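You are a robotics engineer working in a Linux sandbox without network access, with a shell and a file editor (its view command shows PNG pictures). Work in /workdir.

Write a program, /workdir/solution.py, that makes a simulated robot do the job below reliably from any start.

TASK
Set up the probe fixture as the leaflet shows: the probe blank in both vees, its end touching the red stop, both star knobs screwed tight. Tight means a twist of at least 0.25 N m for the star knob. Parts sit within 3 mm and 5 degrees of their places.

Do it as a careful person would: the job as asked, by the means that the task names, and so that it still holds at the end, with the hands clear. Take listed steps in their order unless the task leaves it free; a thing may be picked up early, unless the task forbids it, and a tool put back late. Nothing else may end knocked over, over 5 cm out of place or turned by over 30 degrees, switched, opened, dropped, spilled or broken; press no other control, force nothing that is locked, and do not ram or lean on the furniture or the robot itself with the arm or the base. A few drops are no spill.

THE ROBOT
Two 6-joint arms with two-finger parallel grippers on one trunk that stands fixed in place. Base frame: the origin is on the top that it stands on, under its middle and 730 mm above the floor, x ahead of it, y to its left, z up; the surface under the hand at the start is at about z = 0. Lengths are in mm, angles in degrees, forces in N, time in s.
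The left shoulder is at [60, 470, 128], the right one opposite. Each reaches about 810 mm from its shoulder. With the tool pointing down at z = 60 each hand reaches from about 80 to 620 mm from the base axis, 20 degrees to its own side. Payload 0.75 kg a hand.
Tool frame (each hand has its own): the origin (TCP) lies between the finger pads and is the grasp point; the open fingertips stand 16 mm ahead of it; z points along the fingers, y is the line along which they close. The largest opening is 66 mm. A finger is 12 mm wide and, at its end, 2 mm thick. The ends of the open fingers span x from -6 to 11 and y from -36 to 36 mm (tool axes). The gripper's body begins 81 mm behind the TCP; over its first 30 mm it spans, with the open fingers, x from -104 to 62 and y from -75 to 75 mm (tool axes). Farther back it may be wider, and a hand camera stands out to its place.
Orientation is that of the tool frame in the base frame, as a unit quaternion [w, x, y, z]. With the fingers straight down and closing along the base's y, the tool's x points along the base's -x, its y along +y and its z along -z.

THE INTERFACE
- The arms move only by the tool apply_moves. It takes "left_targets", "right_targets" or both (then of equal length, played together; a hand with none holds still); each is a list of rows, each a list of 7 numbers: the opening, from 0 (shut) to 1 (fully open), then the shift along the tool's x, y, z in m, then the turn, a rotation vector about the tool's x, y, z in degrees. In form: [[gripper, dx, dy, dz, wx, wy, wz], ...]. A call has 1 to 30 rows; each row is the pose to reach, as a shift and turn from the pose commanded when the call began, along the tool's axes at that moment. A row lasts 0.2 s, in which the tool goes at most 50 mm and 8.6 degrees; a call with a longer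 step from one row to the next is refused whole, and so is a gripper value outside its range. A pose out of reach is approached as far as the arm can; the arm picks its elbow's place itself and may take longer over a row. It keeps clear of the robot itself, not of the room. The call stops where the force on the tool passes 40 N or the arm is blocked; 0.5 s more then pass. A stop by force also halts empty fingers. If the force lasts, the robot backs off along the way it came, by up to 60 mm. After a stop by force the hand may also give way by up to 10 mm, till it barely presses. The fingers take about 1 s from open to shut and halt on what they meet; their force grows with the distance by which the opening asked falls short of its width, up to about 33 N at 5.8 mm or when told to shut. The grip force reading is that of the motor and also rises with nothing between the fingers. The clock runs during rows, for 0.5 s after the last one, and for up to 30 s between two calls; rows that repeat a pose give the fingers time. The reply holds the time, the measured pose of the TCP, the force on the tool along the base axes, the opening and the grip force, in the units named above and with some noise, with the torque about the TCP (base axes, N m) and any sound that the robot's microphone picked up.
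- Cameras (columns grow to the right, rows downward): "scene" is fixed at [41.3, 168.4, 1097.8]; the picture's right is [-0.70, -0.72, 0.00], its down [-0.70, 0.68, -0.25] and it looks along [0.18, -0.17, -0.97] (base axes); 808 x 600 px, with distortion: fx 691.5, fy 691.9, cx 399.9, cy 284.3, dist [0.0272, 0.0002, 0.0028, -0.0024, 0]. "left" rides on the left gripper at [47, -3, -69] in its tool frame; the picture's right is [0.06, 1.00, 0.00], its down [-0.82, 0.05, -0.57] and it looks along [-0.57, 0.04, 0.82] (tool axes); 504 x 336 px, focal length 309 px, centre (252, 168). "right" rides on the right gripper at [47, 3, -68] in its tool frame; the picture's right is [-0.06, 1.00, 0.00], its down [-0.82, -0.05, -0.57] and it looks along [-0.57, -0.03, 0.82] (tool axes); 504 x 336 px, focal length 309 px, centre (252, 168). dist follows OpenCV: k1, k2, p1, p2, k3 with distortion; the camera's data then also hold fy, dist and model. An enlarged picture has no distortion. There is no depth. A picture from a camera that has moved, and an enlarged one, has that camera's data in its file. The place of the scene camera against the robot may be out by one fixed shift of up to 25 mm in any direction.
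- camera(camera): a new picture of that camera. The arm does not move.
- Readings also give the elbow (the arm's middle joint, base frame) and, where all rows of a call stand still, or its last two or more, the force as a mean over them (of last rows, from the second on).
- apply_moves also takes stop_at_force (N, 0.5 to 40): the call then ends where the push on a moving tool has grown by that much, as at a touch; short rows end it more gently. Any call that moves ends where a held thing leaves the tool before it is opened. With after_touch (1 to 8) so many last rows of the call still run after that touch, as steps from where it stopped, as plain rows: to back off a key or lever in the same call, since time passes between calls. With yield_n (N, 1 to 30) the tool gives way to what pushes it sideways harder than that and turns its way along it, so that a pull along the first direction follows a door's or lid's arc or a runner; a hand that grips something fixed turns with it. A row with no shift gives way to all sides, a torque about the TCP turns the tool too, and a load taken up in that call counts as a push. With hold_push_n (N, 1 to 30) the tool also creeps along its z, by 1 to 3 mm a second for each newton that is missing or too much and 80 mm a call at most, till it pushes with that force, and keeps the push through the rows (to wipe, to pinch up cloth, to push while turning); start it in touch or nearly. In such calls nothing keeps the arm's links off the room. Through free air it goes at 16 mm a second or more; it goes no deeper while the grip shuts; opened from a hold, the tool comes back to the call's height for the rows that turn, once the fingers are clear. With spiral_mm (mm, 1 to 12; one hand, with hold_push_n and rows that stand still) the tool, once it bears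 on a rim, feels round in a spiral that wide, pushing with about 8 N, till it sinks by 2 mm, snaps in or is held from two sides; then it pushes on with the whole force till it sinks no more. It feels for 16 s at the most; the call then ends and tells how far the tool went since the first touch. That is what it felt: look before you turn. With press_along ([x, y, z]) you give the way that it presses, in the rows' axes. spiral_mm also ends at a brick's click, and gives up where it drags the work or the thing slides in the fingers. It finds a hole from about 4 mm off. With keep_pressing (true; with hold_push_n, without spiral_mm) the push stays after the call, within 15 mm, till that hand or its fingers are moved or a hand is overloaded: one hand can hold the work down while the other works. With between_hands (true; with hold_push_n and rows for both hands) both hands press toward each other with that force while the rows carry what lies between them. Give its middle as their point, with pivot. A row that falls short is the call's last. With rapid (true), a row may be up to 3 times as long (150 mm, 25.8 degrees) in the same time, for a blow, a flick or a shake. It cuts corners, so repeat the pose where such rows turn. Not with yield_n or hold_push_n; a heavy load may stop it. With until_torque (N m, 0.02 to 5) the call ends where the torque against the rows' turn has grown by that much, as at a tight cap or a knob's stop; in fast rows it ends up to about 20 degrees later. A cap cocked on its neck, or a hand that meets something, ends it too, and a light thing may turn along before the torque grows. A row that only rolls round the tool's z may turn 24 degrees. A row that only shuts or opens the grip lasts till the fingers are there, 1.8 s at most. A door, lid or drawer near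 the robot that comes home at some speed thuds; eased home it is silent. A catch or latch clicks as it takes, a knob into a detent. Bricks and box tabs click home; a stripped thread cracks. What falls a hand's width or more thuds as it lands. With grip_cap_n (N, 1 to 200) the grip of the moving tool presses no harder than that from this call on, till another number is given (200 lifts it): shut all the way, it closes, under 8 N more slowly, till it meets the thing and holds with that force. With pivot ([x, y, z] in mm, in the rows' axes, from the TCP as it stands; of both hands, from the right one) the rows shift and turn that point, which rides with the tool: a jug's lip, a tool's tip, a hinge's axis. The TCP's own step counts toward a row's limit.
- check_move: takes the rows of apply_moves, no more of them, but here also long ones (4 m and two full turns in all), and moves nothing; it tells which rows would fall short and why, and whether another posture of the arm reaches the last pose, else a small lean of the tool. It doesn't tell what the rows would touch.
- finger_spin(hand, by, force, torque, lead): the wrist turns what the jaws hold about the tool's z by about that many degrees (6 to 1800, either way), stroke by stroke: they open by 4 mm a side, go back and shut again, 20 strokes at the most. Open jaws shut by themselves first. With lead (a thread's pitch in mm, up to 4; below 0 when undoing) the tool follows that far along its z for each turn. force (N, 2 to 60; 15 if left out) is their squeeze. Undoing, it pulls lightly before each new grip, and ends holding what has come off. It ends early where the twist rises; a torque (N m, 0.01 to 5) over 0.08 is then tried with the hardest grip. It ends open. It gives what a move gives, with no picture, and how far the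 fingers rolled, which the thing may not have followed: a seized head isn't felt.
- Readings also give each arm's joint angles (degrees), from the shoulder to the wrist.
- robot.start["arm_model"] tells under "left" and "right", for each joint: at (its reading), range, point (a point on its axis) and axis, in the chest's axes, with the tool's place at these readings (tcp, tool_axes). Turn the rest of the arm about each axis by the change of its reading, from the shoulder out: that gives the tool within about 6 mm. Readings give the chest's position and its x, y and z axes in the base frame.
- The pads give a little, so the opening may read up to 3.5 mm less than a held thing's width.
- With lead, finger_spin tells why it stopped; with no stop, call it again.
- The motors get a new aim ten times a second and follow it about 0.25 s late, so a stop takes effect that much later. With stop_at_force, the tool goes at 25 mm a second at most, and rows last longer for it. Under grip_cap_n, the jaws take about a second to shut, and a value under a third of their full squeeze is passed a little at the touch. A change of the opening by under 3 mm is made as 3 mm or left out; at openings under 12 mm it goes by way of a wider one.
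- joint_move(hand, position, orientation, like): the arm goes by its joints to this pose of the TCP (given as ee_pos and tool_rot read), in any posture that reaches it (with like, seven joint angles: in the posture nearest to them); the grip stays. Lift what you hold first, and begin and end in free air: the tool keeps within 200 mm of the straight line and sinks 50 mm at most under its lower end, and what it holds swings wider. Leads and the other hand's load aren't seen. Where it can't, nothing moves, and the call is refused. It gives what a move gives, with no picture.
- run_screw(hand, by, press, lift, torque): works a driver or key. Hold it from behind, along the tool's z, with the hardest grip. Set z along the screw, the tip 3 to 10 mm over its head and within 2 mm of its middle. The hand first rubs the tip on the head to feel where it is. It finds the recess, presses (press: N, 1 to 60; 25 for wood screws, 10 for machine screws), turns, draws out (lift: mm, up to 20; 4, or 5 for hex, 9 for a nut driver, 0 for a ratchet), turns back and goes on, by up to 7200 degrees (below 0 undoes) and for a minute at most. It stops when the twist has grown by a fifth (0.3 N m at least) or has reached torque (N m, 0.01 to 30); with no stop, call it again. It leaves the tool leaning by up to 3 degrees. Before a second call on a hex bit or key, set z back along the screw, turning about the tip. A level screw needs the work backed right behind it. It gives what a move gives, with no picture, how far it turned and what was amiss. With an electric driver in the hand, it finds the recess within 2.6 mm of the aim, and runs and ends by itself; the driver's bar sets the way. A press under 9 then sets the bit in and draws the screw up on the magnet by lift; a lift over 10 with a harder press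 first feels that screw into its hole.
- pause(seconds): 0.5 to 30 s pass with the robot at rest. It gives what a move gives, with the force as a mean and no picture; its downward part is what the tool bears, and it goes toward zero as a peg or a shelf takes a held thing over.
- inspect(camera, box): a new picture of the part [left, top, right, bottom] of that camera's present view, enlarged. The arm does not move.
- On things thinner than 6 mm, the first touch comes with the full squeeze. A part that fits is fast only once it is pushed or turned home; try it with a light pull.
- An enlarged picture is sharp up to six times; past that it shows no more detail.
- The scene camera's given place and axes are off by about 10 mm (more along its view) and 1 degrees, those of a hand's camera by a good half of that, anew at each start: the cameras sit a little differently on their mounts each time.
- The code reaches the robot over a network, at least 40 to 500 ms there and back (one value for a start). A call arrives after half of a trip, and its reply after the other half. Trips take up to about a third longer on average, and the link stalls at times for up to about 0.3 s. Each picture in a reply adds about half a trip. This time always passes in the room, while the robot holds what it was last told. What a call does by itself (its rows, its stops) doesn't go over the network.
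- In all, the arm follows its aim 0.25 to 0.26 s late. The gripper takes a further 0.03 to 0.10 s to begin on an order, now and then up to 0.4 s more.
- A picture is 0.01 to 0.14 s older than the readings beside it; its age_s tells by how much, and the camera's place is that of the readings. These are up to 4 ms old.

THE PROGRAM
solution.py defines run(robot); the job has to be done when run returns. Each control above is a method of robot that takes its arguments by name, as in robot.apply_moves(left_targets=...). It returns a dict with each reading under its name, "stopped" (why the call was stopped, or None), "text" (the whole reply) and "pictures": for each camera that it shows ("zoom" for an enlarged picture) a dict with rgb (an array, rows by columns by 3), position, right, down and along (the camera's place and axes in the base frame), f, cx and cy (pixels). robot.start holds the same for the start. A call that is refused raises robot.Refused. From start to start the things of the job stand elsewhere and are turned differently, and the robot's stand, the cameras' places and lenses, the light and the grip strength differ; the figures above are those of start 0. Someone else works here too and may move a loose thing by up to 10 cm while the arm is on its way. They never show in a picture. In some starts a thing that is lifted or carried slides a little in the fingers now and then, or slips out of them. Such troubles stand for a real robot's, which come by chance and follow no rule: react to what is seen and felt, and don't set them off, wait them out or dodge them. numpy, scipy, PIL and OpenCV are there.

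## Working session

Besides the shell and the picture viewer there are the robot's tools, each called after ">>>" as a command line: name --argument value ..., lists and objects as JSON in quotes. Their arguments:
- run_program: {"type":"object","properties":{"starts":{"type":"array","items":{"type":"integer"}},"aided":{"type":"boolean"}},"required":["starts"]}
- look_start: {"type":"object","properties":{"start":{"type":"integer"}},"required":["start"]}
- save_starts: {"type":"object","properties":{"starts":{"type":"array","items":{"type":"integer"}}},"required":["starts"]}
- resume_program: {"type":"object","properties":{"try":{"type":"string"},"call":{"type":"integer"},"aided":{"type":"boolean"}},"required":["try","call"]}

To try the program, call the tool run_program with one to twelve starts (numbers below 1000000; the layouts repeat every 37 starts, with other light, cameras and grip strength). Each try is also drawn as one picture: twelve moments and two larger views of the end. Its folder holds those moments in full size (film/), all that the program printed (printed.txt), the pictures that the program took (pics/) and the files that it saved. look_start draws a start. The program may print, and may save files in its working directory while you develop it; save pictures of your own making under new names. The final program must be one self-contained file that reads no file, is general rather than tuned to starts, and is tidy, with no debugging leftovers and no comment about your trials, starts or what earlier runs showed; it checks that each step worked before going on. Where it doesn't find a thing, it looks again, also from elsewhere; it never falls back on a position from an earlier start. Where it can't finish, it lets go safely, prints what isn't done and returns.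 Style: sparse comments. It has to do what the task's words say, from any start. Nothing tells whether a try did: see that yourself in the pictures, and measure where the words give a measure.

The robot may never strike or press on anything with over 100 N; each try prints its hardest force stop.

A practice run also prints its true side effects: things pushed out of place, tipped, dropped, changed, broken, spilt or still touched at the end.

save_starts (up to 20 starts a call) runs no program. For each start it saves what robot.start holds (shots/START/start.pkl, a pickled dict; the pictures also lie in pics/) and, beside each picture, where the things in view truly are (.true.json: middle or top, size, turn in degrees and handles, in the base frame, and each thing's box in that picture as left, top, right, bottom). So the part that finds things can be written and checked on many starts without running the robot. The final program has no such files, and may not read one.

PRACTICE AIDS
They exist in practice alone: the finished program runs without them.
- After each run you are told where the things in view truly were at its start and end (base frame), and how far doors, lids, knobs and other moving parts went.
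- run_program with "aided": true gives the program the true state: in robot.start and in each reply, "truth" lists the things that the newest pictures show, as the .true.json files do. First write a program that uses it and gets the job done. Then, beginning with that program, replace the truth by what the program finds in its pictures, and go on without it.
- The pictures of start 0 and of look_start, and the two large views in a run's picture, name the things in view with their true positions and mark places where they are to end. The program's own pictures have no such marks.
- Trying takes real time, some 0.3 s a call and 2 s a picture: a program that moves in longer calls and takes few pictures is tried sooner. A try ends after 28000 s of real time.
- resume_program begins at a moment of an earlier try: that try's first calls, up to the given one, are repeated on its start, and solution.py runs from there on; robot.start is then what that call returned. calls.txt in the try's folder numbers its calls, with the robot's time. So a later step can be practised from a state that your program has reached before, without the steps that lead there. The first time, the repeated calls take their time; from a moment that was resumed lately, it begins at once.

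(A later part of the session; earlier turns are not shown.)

>>> run_program --starts '[0,1,4,9,10,14,16,22,28,32,34,36]' --aided true

```text
start 0: the program ran to its end; ended at 2327 s after 914 calls; force stops 0; side effects: none; picture: runs/015_start0/film.png
truly, at the start (base frame, mm): tooling plate middle [250.0, 57.0, 37.0], turned 36.0 degrees; dowel pin middle [224.0, 452.0, 24.0], turned -59.0 degrees; dowel pin middle [254.0, 223.0, 4.0], turned -155.0 degrees; dowelled vee block middle [445.0, 436.0, 20.0], turned 65.0 degrees; heel post middle [374.0, -287.0, 31.0], turned -155.0 degrees; strap clamp middle [272.0, -157.0, 15.0], turned 71.0 degrees; thick washer middle [237.0, -315.0, 19.0], turned -90.0 degrees; dowelled vee block middle [345.0, 469.0, 20.0], turned -77.0 degrees; heel post middle [246.0, -265.0, 31.0], turned 19.0 degrees; strap clamp middle [261.0, -221.0, 15.0], turned 104.0 degrees; thick washer middle [237.0, -355.0, 19.0], turned -90.0 degrees; end stop middle [499.0, -368.0, 10.0], turned 88.0 degrees; height setter middle [346.0, -215.0, 26.0], turned -67.0 degrees; probe blank middle [401.0, 363.0, 31.0], turned -90.0 degrees; star knob middle [411.0, -145.0, 22.0], turned 125.0 degrees; star knob middle [354.0, -344.0, 22.0], turned 28.0 degrees
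truly, at the end (base frame, mm): tooling plate middle [250.0, 57.0, 37.0], turned 36.0 degrees; dowelled vee block middle [306.0, 66.0, 33.0], turned 36.0 degrees; strap clamp middle [202.0, 37.0, 51.0], turned 34.0 degrees; thick washer middle [280.0, 101.0, 58.0], turned 171.0 degrees; dowelled vee block middle [225.0, 7.0, 33.0], turned -144.0 degrees; heel post middle [181.0, 66.0, 32.0], turned 58.0 degrees; strap clamp middle [283.0, 97.0, 51.0], turned 39.0 degrees; thick washer middle [199.0, 41.0, 58.0], turned -164.0 degrees; end stop middle [353.0, 102.0, 32.0], turned -42.0 degrees; height setter middle [147.0, 19.0, 27.0], turned -81.0 degrees; probe blank middle [265.0, 36.0, 43.0], turned -144.0 degrees; star knob middle [200.0, 41.0, 73.0], turned -24.0 degrees; star knob middle [354.0, -344.0, 22.0], turned 28.0 degrees; vee block board middle [321.0, 363.0, 17.0], turned -90.0 degrees; black hose middle [311.0, 547.0, 4.0]; black plug middle [206.0, 529.0, 7.0], turned 90.0 degrees
Stopped: the step did not work. Not done: star knob 1 of 2, star knob 2 of 2.
t 2326 cpu 180 MB 235 ['530 the heel post would not go in', '614 the probe blank is no longer where it was']

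start 1: the program ran to its end; ended at 2774 s after 1223 calls; force stops 0; side effects: none; picture: runs/015_start1/film.png
truly, at the start (base frame, mm): tooling plate middle [400.0, 77.0, 37.0], turned -108.0 degrees; dowel pin middle [264.0, 432.0, 24.0], turned 167.0 degrees; dowel pin middle [240.0, 454.0, 24.0], turned 68.0 degrees; dowel pin middle [334.0, 273.0, 24.0], turned 28.0 degrees; dowelled vee block middle [505.0, 417.0, 18.0], turned 112.0 degrees; heel post middle [429.0, -338.0, 31.0], turned -162.0 degrees; strap clamp middle [336.0, -165.0, 15.0], turned -90.0 degrees; thick washer middle [287.0, -315.0, 19.0], turned -90.0 degrees; dowelled vee block middle [506.0, 300.0, 18.0], turned 67.0 degrees; heel post middle [501.0, -388.0, 22.0], turned -128.0 degrees; strap clamp middle [255.0, -179.0, 15.0], turned -165.0 degrees; thick washer middle [287.0, -355.0, 19.0], turned -90.0 degrees; end stop middle [480.0, -249.0, 31.0], turned 16.0 degrees; height setter middle [384.0, -245.0, 26.0], turned -107.0 degrees; probe blank middle [445.0, 365.0, 31.0], turned -90.0 degrees; star knob middle [332.0, -431.0, 13.0], turned 180.0 degrees
truly, at the end (base frame, mm): tooling plate middle [400.0, 77.0, 37.0], turned -108.0 degrees; dowel pin middle [345.0, 43.0, 23.0], turned 106.0 degrees; dowelled vee block middle [361.0, 38.0, 33.0], turned 72.0 degrees; heel post middle [461.0, 110.0, 32.0], turned 130.0 degrees; strap clamp middle [428.0, 120.0, 51.0], turned -108.0 degrees; thick washer middle [401.0, 25.0, 58.0], turned 139.0 degrees; dowelled vee block middle [392.0, 132.0, 33.0], turned 72.0 degrees; heel post middle [430.0, 15.0, 32.0], turned 151.0 degrees; strap clamp middle [397.0, 26.0, 51.0], turned -110.0 degrees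; thick washer middle [431.0, 120.0, 58.0], turned -22.0 degrees; end stop middle [342.0, -20.0, 32.0], turned 116.0 degrees; height setter middle [461.0, 168.0, 27.0], turned -69.0 degrees; probe blank middle [377.0, 84.0, 43.0], turned -108.0 degrees; star knob middle [431.0, 120.0, 73.0], turned -10.0 degrees; star knob middle [401.0, 24.0, 74.0], turned 156.0 degrees; vee block board middle [365.0, 365.0, 17.0], turned -90.0 degrees
solution.py:236: RuntimeWarning: overflow encountered in multiply
  self.gaps = np.array([np.minimum(8 * cv2.distanceTransform(np.uint8(~e), cv2.DIST_L2, 3), 255) for e in along], np.uint8)
Stopped: the step did not work. Not done: star knob 2 of 2.
t 2774 cpu 220 MB 237 ['267 the dowel pin would not go in', '802 the washer is no longer where it was']

start 4: the program ran to its end; ended at 1825 s after 753 calls; force stops 0; side effects: none; picture: runs/015_start4/film.png
truly, at the start (base frame, mm): tooling plate middle [234.0, 55.0, 37.0], turned 135.0 degrees; dowel pin middle [241.0, 464.0, 24.0], turned -29.0 degrees; dowel pin middle [196.0, 476.0, 24.0], turned -35.0 degrees; dowelled vee block middle [448.0, 404.0, 18.0], turned -58.0 degrees; heel post middle [372.0, -331.0, 31.0], turned 17.0 degrees; strap clamp middle [214.0, -177.0, 15.0], turned -112.0 degrees; thick washer middle [232.0, -335.0, 19.0], turned -83.0 degrees; dowelled vee block middle [430.0, 290.0, 20.0], turned -45.0 degrees; heel post middle [370.0, -382.0, 31.0], turned -137.0 degrees; strap clamp middle [270.0, -235.0, 15.0], turned -83.0 degrees; thick washer middle [237.0, -375.0, 19.0], turned -83.0 degrees; end stop middle [384.0, -106.0, 22.0], turned 175.0 degrees; height setter middle [431.0, -297.0, 26.0], turned -111.0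 degrees; probe blank middle [390.0, 358.0, 31.0], turned -92.0 degrees; star knob middle [297.0, -303.0, 22.0], turned 2.0 degrees; star knob middle [297.0, -379.0, 22.0], turned 5.0 degrees
truly, at the end (base frame, mm): tooling plate middle [234.0, 55.0, 37.0], turned 134.0 degrees; dowel pin middle [299.0, 49.0, 23.0], turned -124.0 degrees; dowelled vee block middle [217.0, 108.0, 33.0], turned 134.0 degrees; heel post middle [235.0, -14.0, 32.0], turned 53.0 degrees; strap clamp middle [260.0, 11.0, 51.0], turned 134.0 degrees; thick washer middle [187.0, 79.0, 58.0], turned -55.0 degrees; dowelled vee block middle [287.0, 37.0, 33.0], turned -45.0 degrees; strap clamp middle [189.0, 81.0, 51.0], turned 134.0 degrees; thick washer middle [257.0, 8.0, 58.0], turned -37.0 degrees; height setter middle [286.0, -41.0, 27.0], turned -72.0 degrees; probe blank middle [252.0, 73.0, 43.0], turned -45.0 degrees; star knob middle [297.0, -303.0, 22.0], turned 2.0 degrees; star knob middle [257.0, 7.0, 73.0], turned -136.0 degrees; vee block board middle [310.0, 360.0, 17.0], turned -92.0 degrees; black hose middle [311.0, 547.0, 4.0]; clamp board middle [303.0, -267.0, 12.0], turned -83.0 degrees
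Stopped: the step did not work. Not done: star knob 1 of 2, star knob 2 of 2.
t 1825 cpu 156 MB 233 []

start 9: the program ran to its end; ended at 1689 s after 784 calls; force stops 0; side effects: none; picture: runs/015_start9/film.png
truly, at the start (base frame, mm): tooling plate middle [265.0, 120.0, 37.0], turned 165.0 degrees; dowel pin middle [197.0, 485.0, 24.0], turned -36.0 degrees; dowel pin middle [260.0, 388.0, 24.0], turned 21.0 degrees; dowel pin middle [251.0, 361.0, 24.0], turned -21.0 degrees; dowel pin middle [259.0, 326.0, 24.0], turned 36.0 degrees; dowelled vee block middle [320.0, 477.0, 20.0], turned -158.0 degrees; heel post middle [351.0, -190.0, 31.0], turned 11.0 degrees; strap clamp middle [206.0, -137.0, 15.0], turned -131.0 degrees; thick washer middle [235.0, -320.0, 19.0], turned -89.0 degrees; dowelled vee block middle [425.0, 331.0, 20.0], turned -89.0 degrees; heel post middle [408.0, -124.0, 14.0], turned 141.0 degrees; strap clamp middle [281.0, -224.0, 15.0], turned -89.0 degrees; thick washer middle [236.0, -360.0, 19.0], turned -89.0 degrees; end stop middle [282.0, -305.0, 31.0], turned 83.0 degrees; height setter middle [358.0, -340.0, 26.0], turned -63.0 degrees; probe blank middle [382.0, 379.0, 31.0], turned -89.0 degrees
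truly, at the end (base frame, mm): tooling plate middle [265.0, 120.0, 37.0], turned 165.0 degrees; dowel pin middle [227.0, 174.0, 23.0], turned -26.0 degrees; dowelled vee block middle [223.0, 158.0, 33.0], turned 165.0 degrees; heel post middle [301.0, 61.0, 32.0], turned 31.0 degrees; strap clamp middle [310.0, 95.0, 51.0], turned 165.0 degrees; thick washer middle [212.0, 116.0, 58.0], turned -121.0 degrees; dowelled vee block middle [319.0, 132.0, 33.0], turned -15.0 degrees; heel post middle [204.0, 86.0, 32.0], turned -108.0 degrees; strap clamp middle [213.0, 120.0, 51.0], turned 165.0 degrees; thick washer middle [309.0, 91.0, 58.0], turned -94.0 degrees; end stop middle [165.0, 172.0, 32.0], turned 109.0 degrees; height setter middle [359.0, 65.0, 27.0], turned -23.0 degrees; probe blank middle [271.0, 145.0, 43.0], turned -15.0 degrees; star knob middle [309.0, 91.0, 72.0], turned -128.0 degrees; star knob middle [212.0, 116.0, 72.0], turned 173.0 degrees; vee block board middle [303.0, 377.0, 17.0], turned -89.0 degrees
The probe fixture is set up.
t 1689 cpu 170 MB 238 ['440 the heel post is no longer where it was']

start 10: the program ran to its end; ended at 1878 s after 861 calls; force stops 0; side effects: pf plate is still touched; picture: runs/015_start10/film.png
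truly, at the start (base frame, mm): tooling plate middle [271.0, 84.0, 37.0], turned 134.0 degrees; dowel pin middle [219.0, 418.0, 24.0], turned -54.0 degrees; dowel pin middle [271.0, 443.0, 24.0], turned 128.0 degrees; dowel pin middle [265.0, 365.0, 24.0], turned 17.0 degrees; dowel pin middle [290.0, 256.0, 24.0], turned 81.0 degrees; dowelled vee block middle [451.0, 414.0, 18.0], turned 160.0 degrees; heel post middle [374.0, -252.0, 31.0], turned 10.0 degrees; strap clamp middle [288.0, -203.0, 15.0], turned -33.0 degrees; thick washer middle [237.0, -315.0, 19.0], turned -90.0 degrees; dowelled vee block middle [344.0, 319.0, 20.0], turned -157.0 degrees; heel post middle [413.0, -132.0, 31.0], turned -85.0 degrees; strap clamp middle [179.0, -238.0, 13.0], turned -41.0 degrees; thick washer middle [237.0, -355.0, 19.0], turned -90.0 degrees; end stop middle [302.0, -89.0, 10.0], turned 170.0 degrees; height setter middle [365.0, -296.0, 21.0], turned -91.0 degrees; probe blank middle [395.0, 365.0, 31.0], turned -90.0 degrees
truly, at the end (base frame, mm): tooling plate middle [271.0, 84.0, 37.0], turned 134.0 degrees; dowelled vee block middle [255.0, 137.0, 33.0], turned -46.0 degrees; heel post middle [202.0, 87.0, 32.0], turned 52.0 degrees; strap clamp middle [227.0, 112.0, 51.0], turned 135.0 degrees; thick washer middle [293.0, 36.0, 59.0], turned -85.0 degrees; dowelled vee block middle [324.0, 65.0, 33.0], turned 132.0 degrees; heel post middle [271.0, 14.0, 32.0], turned -125.0 degrees; strap clamp middle [296.0, 39.0, 51.0], turned 136.0 degrees; thick washer middle [224.0, 109.0, 58.0], turned 127.0 degrees; end stop middle [212.0, 181.0, 32.0], turned 123.0 degrees; height setter middle [322.0, -13.0, 27.0], turned 141.0 degrees; probe blank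 middle [288.0, 103.0, 44.0], turned -46.0 degrees; star knob middle [293.0, 36.0, 77.0], turned 13.0 degrees; star knob middle [359.0, -194.0, 22.0], turned 75.0 degrees; vee block board middle [315.0, 365.0, 17.0], turned -90.0 degrees; black hose middle [311.0, 547.0, 4.0]
Stopped: the right arm fell short. Not done: star knob 1 of 2, star knob 2 of 2.
t 1878 cpu 167 MB 235 ['840 the right arm fell short', '847 the right arm fell short', '854 the right arm fell short']

start 14: the program ran to its end; ended at 2343 s after 1068 calls; force stops 0; side effects: none; picture: runs/015_start14/film.png
truly, at the start (base frame, mm): tooling plate middle [359.0, -12.0, 37.0], turned 72.0 degrees; dowel pin middle [287.0, 387.0, 24.0], turned -168.0 degrees; dowel pin middle [293.0, 288.0, 24.0], turned -11.0 degrees; dowel pin middle [244.0, 185.0, 15.0], turned -41.0 degrees; dowelled vee block middle [330.0, 209.0, 20.0], turned -92.0 degrees; heel post middle [312.0, -162.0, 8.0], turned -135.0 degrees; strap clamp middle [286.0, -215.0, 15.0], turned -90.0 degrees; thick washer middle [237.0, -365.0, 19.0], turned -90.0 degrees; dowelled vee block middle [344.0, 306.0, 20.0], turned -137.0 degrees; heel post middle [273.0, -379.0, 31.0], turned -157.0 degrees; strap clamp middle [286.0, -270.0, 15.0], turned -90.0 degrees; thick washer middle [237.0, -405.0, 19.0], turned -90.0 degrees; end stop middle [428.0, -156.0, 22.0], turned 29.0 degrees; height setter middle [453.0, -399.0, 17.0], turned -122.0 degrees; probe blank middle [416.0, 329.0, 31.0], turned -89.0 degrees; star knob middle [289.0, -318.0, 22.0], turned 10.0 degrees
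truly, at the end (base frame, mm): tooling plate middle [359.0, -12.0, 37.0], turned 72.0 degrees; dowel pin middle [415.0, 22.0, 23.0], turned -127.0 degrees; dowelled vee block middle [398.0, 28.0, 33.0], turned -108.0 degrees; heel post middle [298.0, -44.0, 32.0], turned 12.0 degrees; strap clamp middle [362.0, 39.0, 51.0], turned 70.0 degrees; thick washer middle [358.0, 41.0, 58.0], turned -144.0 degrees; dowelled vee block middle [367.0, -68.0, 33.0], turned -108.0 degrees; heel post middle [329.0, 51.0, 32.0], turned 159.0 degrees; strap clamp middle [331.0, -55.0, 51.0], turned 72.0 degrees; thick washer middle [328.0, -54.0, 58.0], turned -106.0 degrees; end stop middle [417.0, 85.0, 32.0], turned 14.0 degrees; height setter middle [298.0, -102.0, 27.0], turned -70.0 degrees; probe blank middle [383.0, -20.0, 43.0], turned -108.0 degrees; star knob middle [359.0, 41.0, 73.0], turned 143.0 degrees; star knob middle [327.0, -54.0, 73.0], turned 55.0 degrees; black hose middle [311.0, 497.0, 4.0]
Stopped: the step did not work. Not done: star knob 2 of 2.
t 2343 cpu 203 MB 235 ['493 the end stop would not go in']

start 16: the program ran to its end; ended at 2746 s after 1227 calls; force stops 0; side effects: none; picture: runs/015_start16/film.png
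truly, at the start (base frame, mm): tooling plate middle [400.0, -22.0, 37.0], turned 96.0 degrees; dowel pin middle [148.0, 358.0, 15.0], turned -77.0 degrees; dowel pin middle [289.0, 309.0, 24.0], turned 113.0 degrees; dowel pin middle [312.0, 249.0, 24.0], turned -94.0 degrees; dowel pin middle [320.0, 176.0, 24.0], turned 40.0 degrees; dowelled vee block middle [387.0, 314.0, 20.0], turned -94.0 degrees; heel post middle [413.0, -410.0, 17.0], turned 91.0 degrees; strap clamp middle [264.0, -237.0, 15.0], turned 147.0 degrees; thick washer middle [287.0, -415.0, 19.0], turned -90.0 degrees; dowelled vee block middle [421.0, 250.0, 20.0], turned -37.0 degrees; heel post middle [412.0, -319.0, 17.0], turned -89.0 degrees; strap clamp middle [345.0, -222.0, 13.0], turned 162.0 degrees; thick washer middle [287.0, -455.0, 19.0], turned -90.0 degrees; end stop middle [501.0, -392.0, 22.0], turned 20.0 degrees; height setter middle [420.0, -179.0, 17.0], turned -175.0 degrees; probe blank middle [463.0, 263.0, 31.0], turned -94.0 degrees
truly, at the end (base frame, mm): tooling plate middle [400.0, -22.0, 37.0], turned 96.0 degrees; dowel pin middle [437.0, 32.0, 23.0], turned 107.0 degrees; dowelled vee block middle [420.0, 31.0, 33.0], turned 96.0 degrees; heel post middle [357.0, -76.0, 32.0], turned -51.0 degrees; strap clamp middle [392.0, -73.0, 51.0], turned 96.0 degrees; thick washer middle [388.0, -73.0, 58.0], turned -99.0 degrees; dowelled vee block middle [430.0, -70.0, 33.0], turned -84.0 degrees; heel post middle [347.0, 23.0, 32.0], turned 154.0 degrees; strap clamp middle [382.0, 26.0, 51.0], turned 94.0 degrees; thick washer middle [378.0, 26.0, 58.0], turned -82.0 degrees; end stop middle [414.0, 90.0, 32.0], turned 85.0 degrees; height setter middle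 [380.0, -129.0, 27.0], turned 147.0 degrees; probe blank middle [425.0, -19.0, 43.0], turned 96.0 degrees; star knob middle [378.0, 26.0, 73.0], turned -50.0 degrees; star knob middle [388.0, -73.0, 72.0], turned 31.0 degrees; black hose middle [361.0, 447.0, 4.0]
The probe fixture is set up.
t 2746 cpu 281 MB 235 ['234 the dowel pin is no longer where it was', '250 the dowel pin is no longer where it was', '276 the dowel pin is no longer where it was', '304 the fingers did not close on the dowel pin as they should', '349 the fingers did not close on the dowel pin as they should', '366 the fingers did not close on the dowel pin as they should']

start 22: the program ran to its end; ended at 2538 s after 1077 calls; force stops 0; side effects: none; picture: runs/015_start22/film.png
truly, at the start (base frame, mm): tooling plate middle [415.0, -22.0, 37.0], turned 109.0 degrees; dowel pin middle [168.0, 402.0, 4.0], turned 70.0 degrees; dowel pin middle [317.0, 368.0, 24.0], turned 46.0 degrees; dowel pin middle [295.0, 290.0, 24.0], turned -90.0 degrees; dowel pin middle [291.0, 195.0, 24.0], turned -17.0 degrees; dowelled vee block middle [492.0, 255.0, 20.0], turned -123.0 degrees; heel post middle [506.0, -254.0, 11.0], turned -42.0 degrees; strap clamp middle [255.0, -231.0, 15.0], turned -13.0 degrees; thick washer middle [287.0, -365.0, 19.0], turned -90.0 degrees; dowelled vee block middle [396.0, 238.0, 20.0], turned 179.0 degrees; heel post middle [320.0, -352.0, 31.0], turned -105.0 degrees; strap clamp middle [336.0, -270.0, 15.0], turned -90.0 degrees; thick washer middle [287.0, -405.0, 19.0], turned -90.0 degrees; end stop middle [506.0, -317.0, 12.0], turned -94.0 degrees; height setter middle [355.0, -226.0, 26.0], turned -84.0 degrees; probe blank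 middle [445.0, 315.0, 31.0], turned -90.0 degrees
truly, at the end (base frame, mm): tooling plate middle [415.0, -22.0, 37.0], turned 109.0 degrees; dowel pin middle [439.0, -67.0, 23.0], turned -41.0 degrees; dowel pin middle [471.0, -56.0, 23.0], turned 31.0 degrees; dowelled vee block middle [423.0, 33.0, 33.0], turned -71.0 degrees; heel post middle [354.0, 10.0, 32.0], turned 161.0 degrees; strap clamp middle [387.0, 21.0, 51.0], turned 106.0 degrees; thick washer middle [383.0, 20.0, 58.0], turned -113.0 degrees; dowelled vee block middle [455.0, -61.0, 33.0], turned 109.0 degrees; heel post middle [385.0, -84.0, 32.0], turned -88.0 degrees; strap clamp middle [419.0, -74.0, 51.0], turned 108.0 degrees; thick washer middle [415.0, -75.0, 58.0], turned -74.0 degrees; end stop middle [404.0, 90.0, 32.0], turned -37.0 degrees; height setter middle [420.0, -131.0, 27.0], turned -72.0 degrees; probe blank middle [439.0, -14.0, 43.0], turned 109.0 degrees; star knob middle [415.0, -75.0, 72.0], turned -128.0 degrees; star knob middle [383.0, 20.0, 73.0], turned 75.0 degrees
Stopped: the step did not work. Not done: star knob 2 of 2.
t 2538 cpu 213 MB 237 ['162 the dowel pin is no longer where it was']

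start 28: the program ran to its end; ended at 2053 s after 984 calls; force stops 0; side effects: none; picture: runs/015_start28/film.png
truly, at the start (base frame, mm): tooling plate middle [227.0, -20.0, 37.0], turned -71.0 degrees; dowel pin middle [107.0, 354.0, 15.0], turned 165.0 degrees; dowel pin middle [290.0, 162.0, 24.0], turned -9.0 degrees; dowelled vee block middle [346.0, 165.0, 20.0], turned -83.0 degrees; heel post middle [440.0, -477.0, 31.0], turned 93.0 degrees; strap clamp middle [174.0, -333.0, 13.0], turned 85.0 degrees; thick washer middle [237.0, -415.0, 19.0], turned -90.0 degrees; dowelled vee block middle [317.0, 381.0, 20.0], turned -61.0 degrees; heel post middle [440.0, -311.0, 31.0], turned -36.0 degrees; strap clamp middle [269.0, -211.0, 6.0], turned -85.0 degrees; thick washer middle [237.0, -455.0, 19.0], turned -90.0 degrees; end stop middle [339.0, -322.0, 31.0], turned -104.0 degrees; height setter middle [433.0, -349.0, 26.0], turned -91.0 degrees; probe blank middle [395.0, 265.0, 31.0], turned -90.0 degrees; star knob middle [470.0, -260.0, 20.0], turned 89.0 degrees; star knob middle [349.0, -463.0, 22.0], turned -42.0 degrees
truly, at the end (base frame, mm): tooling plate middle [227.0, -20.0, 37.0], turned -71.0 degrees; dowel pin middle [204.0, -81.0, 23.0], turned -19.0 degrees; dowelled vee block middle [220.0, -76.0, 33.0], turned -71.0 degrees; heel post middle [289.0, -52.0, 32.0], turned 123.0 degrees; strap clamp middle [256.0, -63.0, 51.0], turned -72.0 degrees; thick washer middle [226.0, 33.0, 58.0], turned -71.0 degrees; dowelled vee block middle [187.0, 19.0, 33.0], turned -71.0 degrees; heel post middle [256.0, 43.0, 32.0], turned 47.0 degrees; strap clamp middle [223.0, 31.0, 51.0], turned -71.0 degrees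; thick washer middle [259.0, -62.0, 58.0], turned -75.0 degrees; end stop middle [239.0, -132.0, 32.0], turned -61.0 degrees; probe blank middle [203.0, -29.0, 43.0], turned -71.0 degrees; star knob middle [259.0, -62.0, 72.0], turned -68.0 degrees; star knob middle [227.0, 33.0, 72.0], turned -42.0 degrees; black hose middle [311.0, 447.0, 4.0]; clamp board middle [315.0, -355.0, 12.0], turned -90.0 degrees
The probe fixture is set up.
t 2053 cpu 208 MB 237 ['251 the fingers did not close on the dowel pin as they should', '274 the dowel pin is no longer where it was', '291 the fingers did not close on the dowel pin as they should', '309 the fingers did not close on the dowel pin as they should', '320 the dowel pin is no longer where it was', '337 the fingers did not close on the dowel pin as they should']

start 32: the program ran to its end; ended at 792 s after 408 calls; force stops 0; side effects: none; picture: runs/015_start32/film.png
truly, at the start (base frame, mm): tooling plate middle [249.0, -27.0, 37.0], turned 124.0 degrees; dowel pin middle [246.0, 370.0, 24.0], turned -10.0 degrees; dowel pin middle [84.0, 364.0, 15.0], turned -94.0 degrees; dowel pin middle [245.0, 240.0, 24.0], turned -90.0 degrees; dowel pin middle [287.0, 198.0, 24.0], turned -132.0 degrees; dowelled vee block middle [443.0, 344.0, 20.0], turned 59.0 degrees; heel post middle [321.0, -227.0, 22.0], turned 166.0 degrees; strap clamp middle [287.0, -273.0, 15.0], turned -89.0 degrees; thick washer middle [240.0, -423.0, 19.0], turned -89.0 degrees; dowelled vee block middle [304.0, 379.0, 20.0], turned -118.0 degrees; heel post middle [373.0, -442.0, 31.0], turned -73.0 degrees; strap clamp middle [212.0, -334.0, 15.0], turned 125.0 degrees; thick washer middle [241.0, -463.0, 19.0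], turned -89.0 degrees; end stop middle [425.0, -460.0, 31.0], turned 107.0 degrees; height setter middle [496.0, -248.0, 17.0], turned 112.0 degrees; probe blank middle [395.0, 265.0, 31.0], turned -90.0 degrees
truly, at the end (base frame, mm): tooling plate middle [249.0, -27.0, 37.0], turned 124.0 degrees; dowel pin middle [283.0, -64.0, 23.0], turned -67.0 degrees; dowel pin middle [84.0, 364.0, 15.0], turned -94.0 degrees; dowel pin middle [256.0, 38.0, 23.0], turned -104.0 degrees; dowel pin middle [312.0, -45.0, 23.0], turned -144.0 degrees; dowelled vee block middle [443.0, 344.0, 20.0], turned 59.0 degrees; heel post middle [321.0, -227.0, 22.0], turned 166.0 degrees; strap clamp middle [287.0, -273.0, 15.0], turned -89.0 degrees; thick washer middle [240.0, -423.0, 19.0], turned -89.0 degrees; dowelled vee block middle [304.0, 379.0, 20.0], turned -118.0 degrees; heel post middle [373.0, -442.0, 31.0], turned -73.0 degrees; strap clamp middle [212.0, -334.0, 15.0], turned 125.0 degrees; thick washer middle [241.0, -463.0, 19.0], turned -89.0 degrees; end stop middle [425.0, -460.0, 31.0], turned 107.0 degrees; height setter middle [496.0, -248.0, 17.0], turned 112.0 degrees; probe blank middle [395.0, 265.0, 31.0], turned -90.0 degrees
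Stopped: the dowel pin is no longer where it was. Not done: dowel pin 4 of 4, vee block 1 of 2, vee block 2 of 2, height setter 1 of 1, end stop 1 of 1, heel post 1 of 2, heel post 2 of 2, probe blank 1 of 1, strap clamp 1 of 2, strap clamp 2 of 2, washer 1 of 2, washer 2 of 2, star knob 1 of 2, star knob 2 of 2.
t 792 cpu 176 MB 234 ['235 the left arm fell short', '253 the fingers did not close on the dowel pin as they should', '267 the left arm fell short', '284 the fingers did not close on the dowel pin as they should', '294 the left arm fell short', '311 the fingers did not close on the dowel pin as they should']

start 34: the program ran to its end; ended at 1067 s after 471 calls; force stops 0; side effects: none; picture: runs/015_start34/film.png
truly, at the start (base frame, mm): tooling plate middle [329.0, -4.0, 37.0], turned 177.0 degrees; dowel pin middle [316.0, 412.0, 24.0], turned -50.0 degrees; dowel pin middle [264.0, 445.0, 24.0], turned -136.0 degrees; dowel pin middle [297.0, 250.0, 24.0], turned 154.0 degrees; dowel pin middle [295.0, 290.0, 24.0], turned -90.0 degrees; dowelled vee block middle [389.0, 458.0, 20.0], turned -102.0 degrees; heel post middle [475.0, -125.0, 22.0], turned -166.0 degrees; strap clamp middle [332.0, -163.0, 15.0], turned -91.0 degrees; thick washer middle [280.0, -312.0, 19.0], turned -91.0 degrees; dowelled vee block middle [350.0, 236.0, 19.0], turned -7.0 degrees; heel post middle [348.0, -375.0, 31.0], turned 152.0 degrees; strap clamp middle [224.0, -233.0, 11.0], turned -1.0 degrees; thick washer middle [280.0, -352.0, 19.0], turned -91.0 degrees; end stop middle [427.0, -201.0, 31.0], turned 135.0 degrees; height setter middle [569.0, -371.0, 12.0], turned 100.0 degrees; probe blank middle [445.0, 365.0, 31.0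], turned -90.0 degrees
truly, at the end (base frame, mm): tooling plate middle [329.0, -4.0, 37.0], turned 177.0 degrees; dowelled vee block middle [380.0, 19.0, 33.0], turned 175.0 degrees; heel post middle [475.0, -125.0, 22.0], turned -166.0 degrees; strap clamp middle [332.0, -163.0, 15.0], turned -91.0 degrees; thick washer middle [280.0, -312.0, 19.0], turned -91.0 degrees; dowelled vee block middle [280.0, 24.0, 33.0], turned -2.0 degrees; heel post middle [348.0, -375.0, 31.0], turned 152.0 degrees; strap clamp middle [224.0, -233.0, 11.0], turned -1.0 degrees; thick washer middle [280.0, -352.0, 19.0], turned -91.0 degrees; end stop middle [427.0, -201.0, 31.0], turned 135.0 degrees; height setter middle [97.0, 26.0, 12.0], turned -174.0 degrees; probe blank middle [445.0, 365.0, 31.0], turned -90.0 degrees; star knob middle [485.0, -220.0, 22.0], turned -29.0 degrees; star knob middle [427.0, -132.0, 22.0], turned 100.0 degrees; vee block board middle [365.0, 365.0, 17.0], turned -90.0 degrees; black plug middle [255.0, 529.0, 7.0], turned 90.0 degrees
solution.py:236: RuntimeWarning: overflow encountered in multiply
  self.gaps = np.array([np.minimum(8 * cv2.distanceTransform(np.uint8(~e), cv2.DIST_L2, 3), 255) for e in along], np.uint8)
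Stopped: no way was found to bring the height setter to its place. Not done: height setter 1 of 1, end stop 1 of 1, heel post 1 of 2, heel post 2 of 2, probe blank 1 of 1, strap clamp 1 of 2, strap clamp 2 of 2, washer 1 of 2, washer 2 of 2, star knob 1 of 2, star knob 2 of 2.
t 1066 cpu 182 MB 232 ['334 no way was found to bring the height setter to its place', '350 no way was found to bring the height setter to its place', '359 no way was found to bring the height setter to its place', '368 no way was found to bring the height setter to its place', '377 no way was found to bring the height setter to its place', '386 no way was found to bring the height setter to its place']

start 36: the program ran to its end; ended at 2755 s after 1479 calls; force stops 0; side effects: none; picture: runs/015_start36/film.png
truly, at the start (base frame, mm): tooling plate middle [356.0, 85.0, 37.0], turned -4.0 degrees; dowel pin middle [311.0, 432.0, 24.0], turned -34.0 degrees; dowel pin middle [333.0, 322.0, 24.0], turned 141.0 degrees; dowel pin middle [311.0, 206.0, 24.0], turned -110.0 degrees; dowel pin middle [337.0, 215.0, 24.0], turned 152.0 degrees; dowelled vee block middle [359.0, 410.0, 20.0], turned 10.0 degrees; heel post middle [500.0, -371.0, 22.0], turned -152.0 degrees; strap clamp middle [336.0, -215.0, 15.0], turned -90.0 degrees; thick washer middle [287.0, -365.0, 19.0], turned -90.0 degrees; dowelled vee block middle [510.0, 255.0, 17.0], turned -163.0 degrees; heel post middle [400.0, -333.0, 31.0], turned 124.0 degrees; strap clamp middle [298.0, -288.0, 15.0], turned -41.0 degrees; thick washer middle [287.0, -405.0, 19.0], turned -90.0 degrees; end stop middle [420.0, -240.0, 31.0], turned -2.0 degrees; height setter middle [343.0, -437.0, 17.0],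 turned 50.0 degrees; probe blank middle [445.0, 315.0, 31.0], turned -90.0 degrees
truly, at the end (base frame, mm): tooling plate middle [356.0, 85.0, 37.0], turned -4.0 degrees; dowelled vee block middle [304.0, 63.0, 33.0], turned -4.0 degrees; heel post middle [410.0, 129.0, 32.0], turned 138.0 degrees; strap clamp middle [307.0, 101.0, 51.0], turned -5.0 degrees; thick washer middle [415.0, 117.0, 58.0], turned -84.0 degrees; dowelled vee block middle [404.0, 55.0, 33.0], turned 176.0 degrees; heel post middle [310.0, 137.0, 32.0], turned -132.0 degrees; strap clamp middle [407.0, 94.0, 51.0], turned -4.0 degrees; thick washer middle [307.0, 106.0, 58.0], turned -81.0 degrees; end stop middle [464.0, 52.0, 32.0], turned 54.0 degrees; height setter middle [254.0, 123.0, 27.0], turned 146.0 degrees; probe blank middle [355.0, 59.0, 43.0], turned -4.0 degrees; star knob middle [509.0, -207.0, 15.0], turned 70.0 degrees; star knob middle [404.0, -441.0, 16.0], turned -163.0 degrees; black plug middle [256.0, 479.0, 7.0], turned 90.0 degrees; black hose middle [361.0, 497.0, 4.0]
Stopped: a washer was not found. Not done: washer 2 of 2, star knob 1 of 2, star knob 2 of 2.
t 2755 cpu 344 MB 263 ['1203 no way was found to bring the washer to its place']
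```

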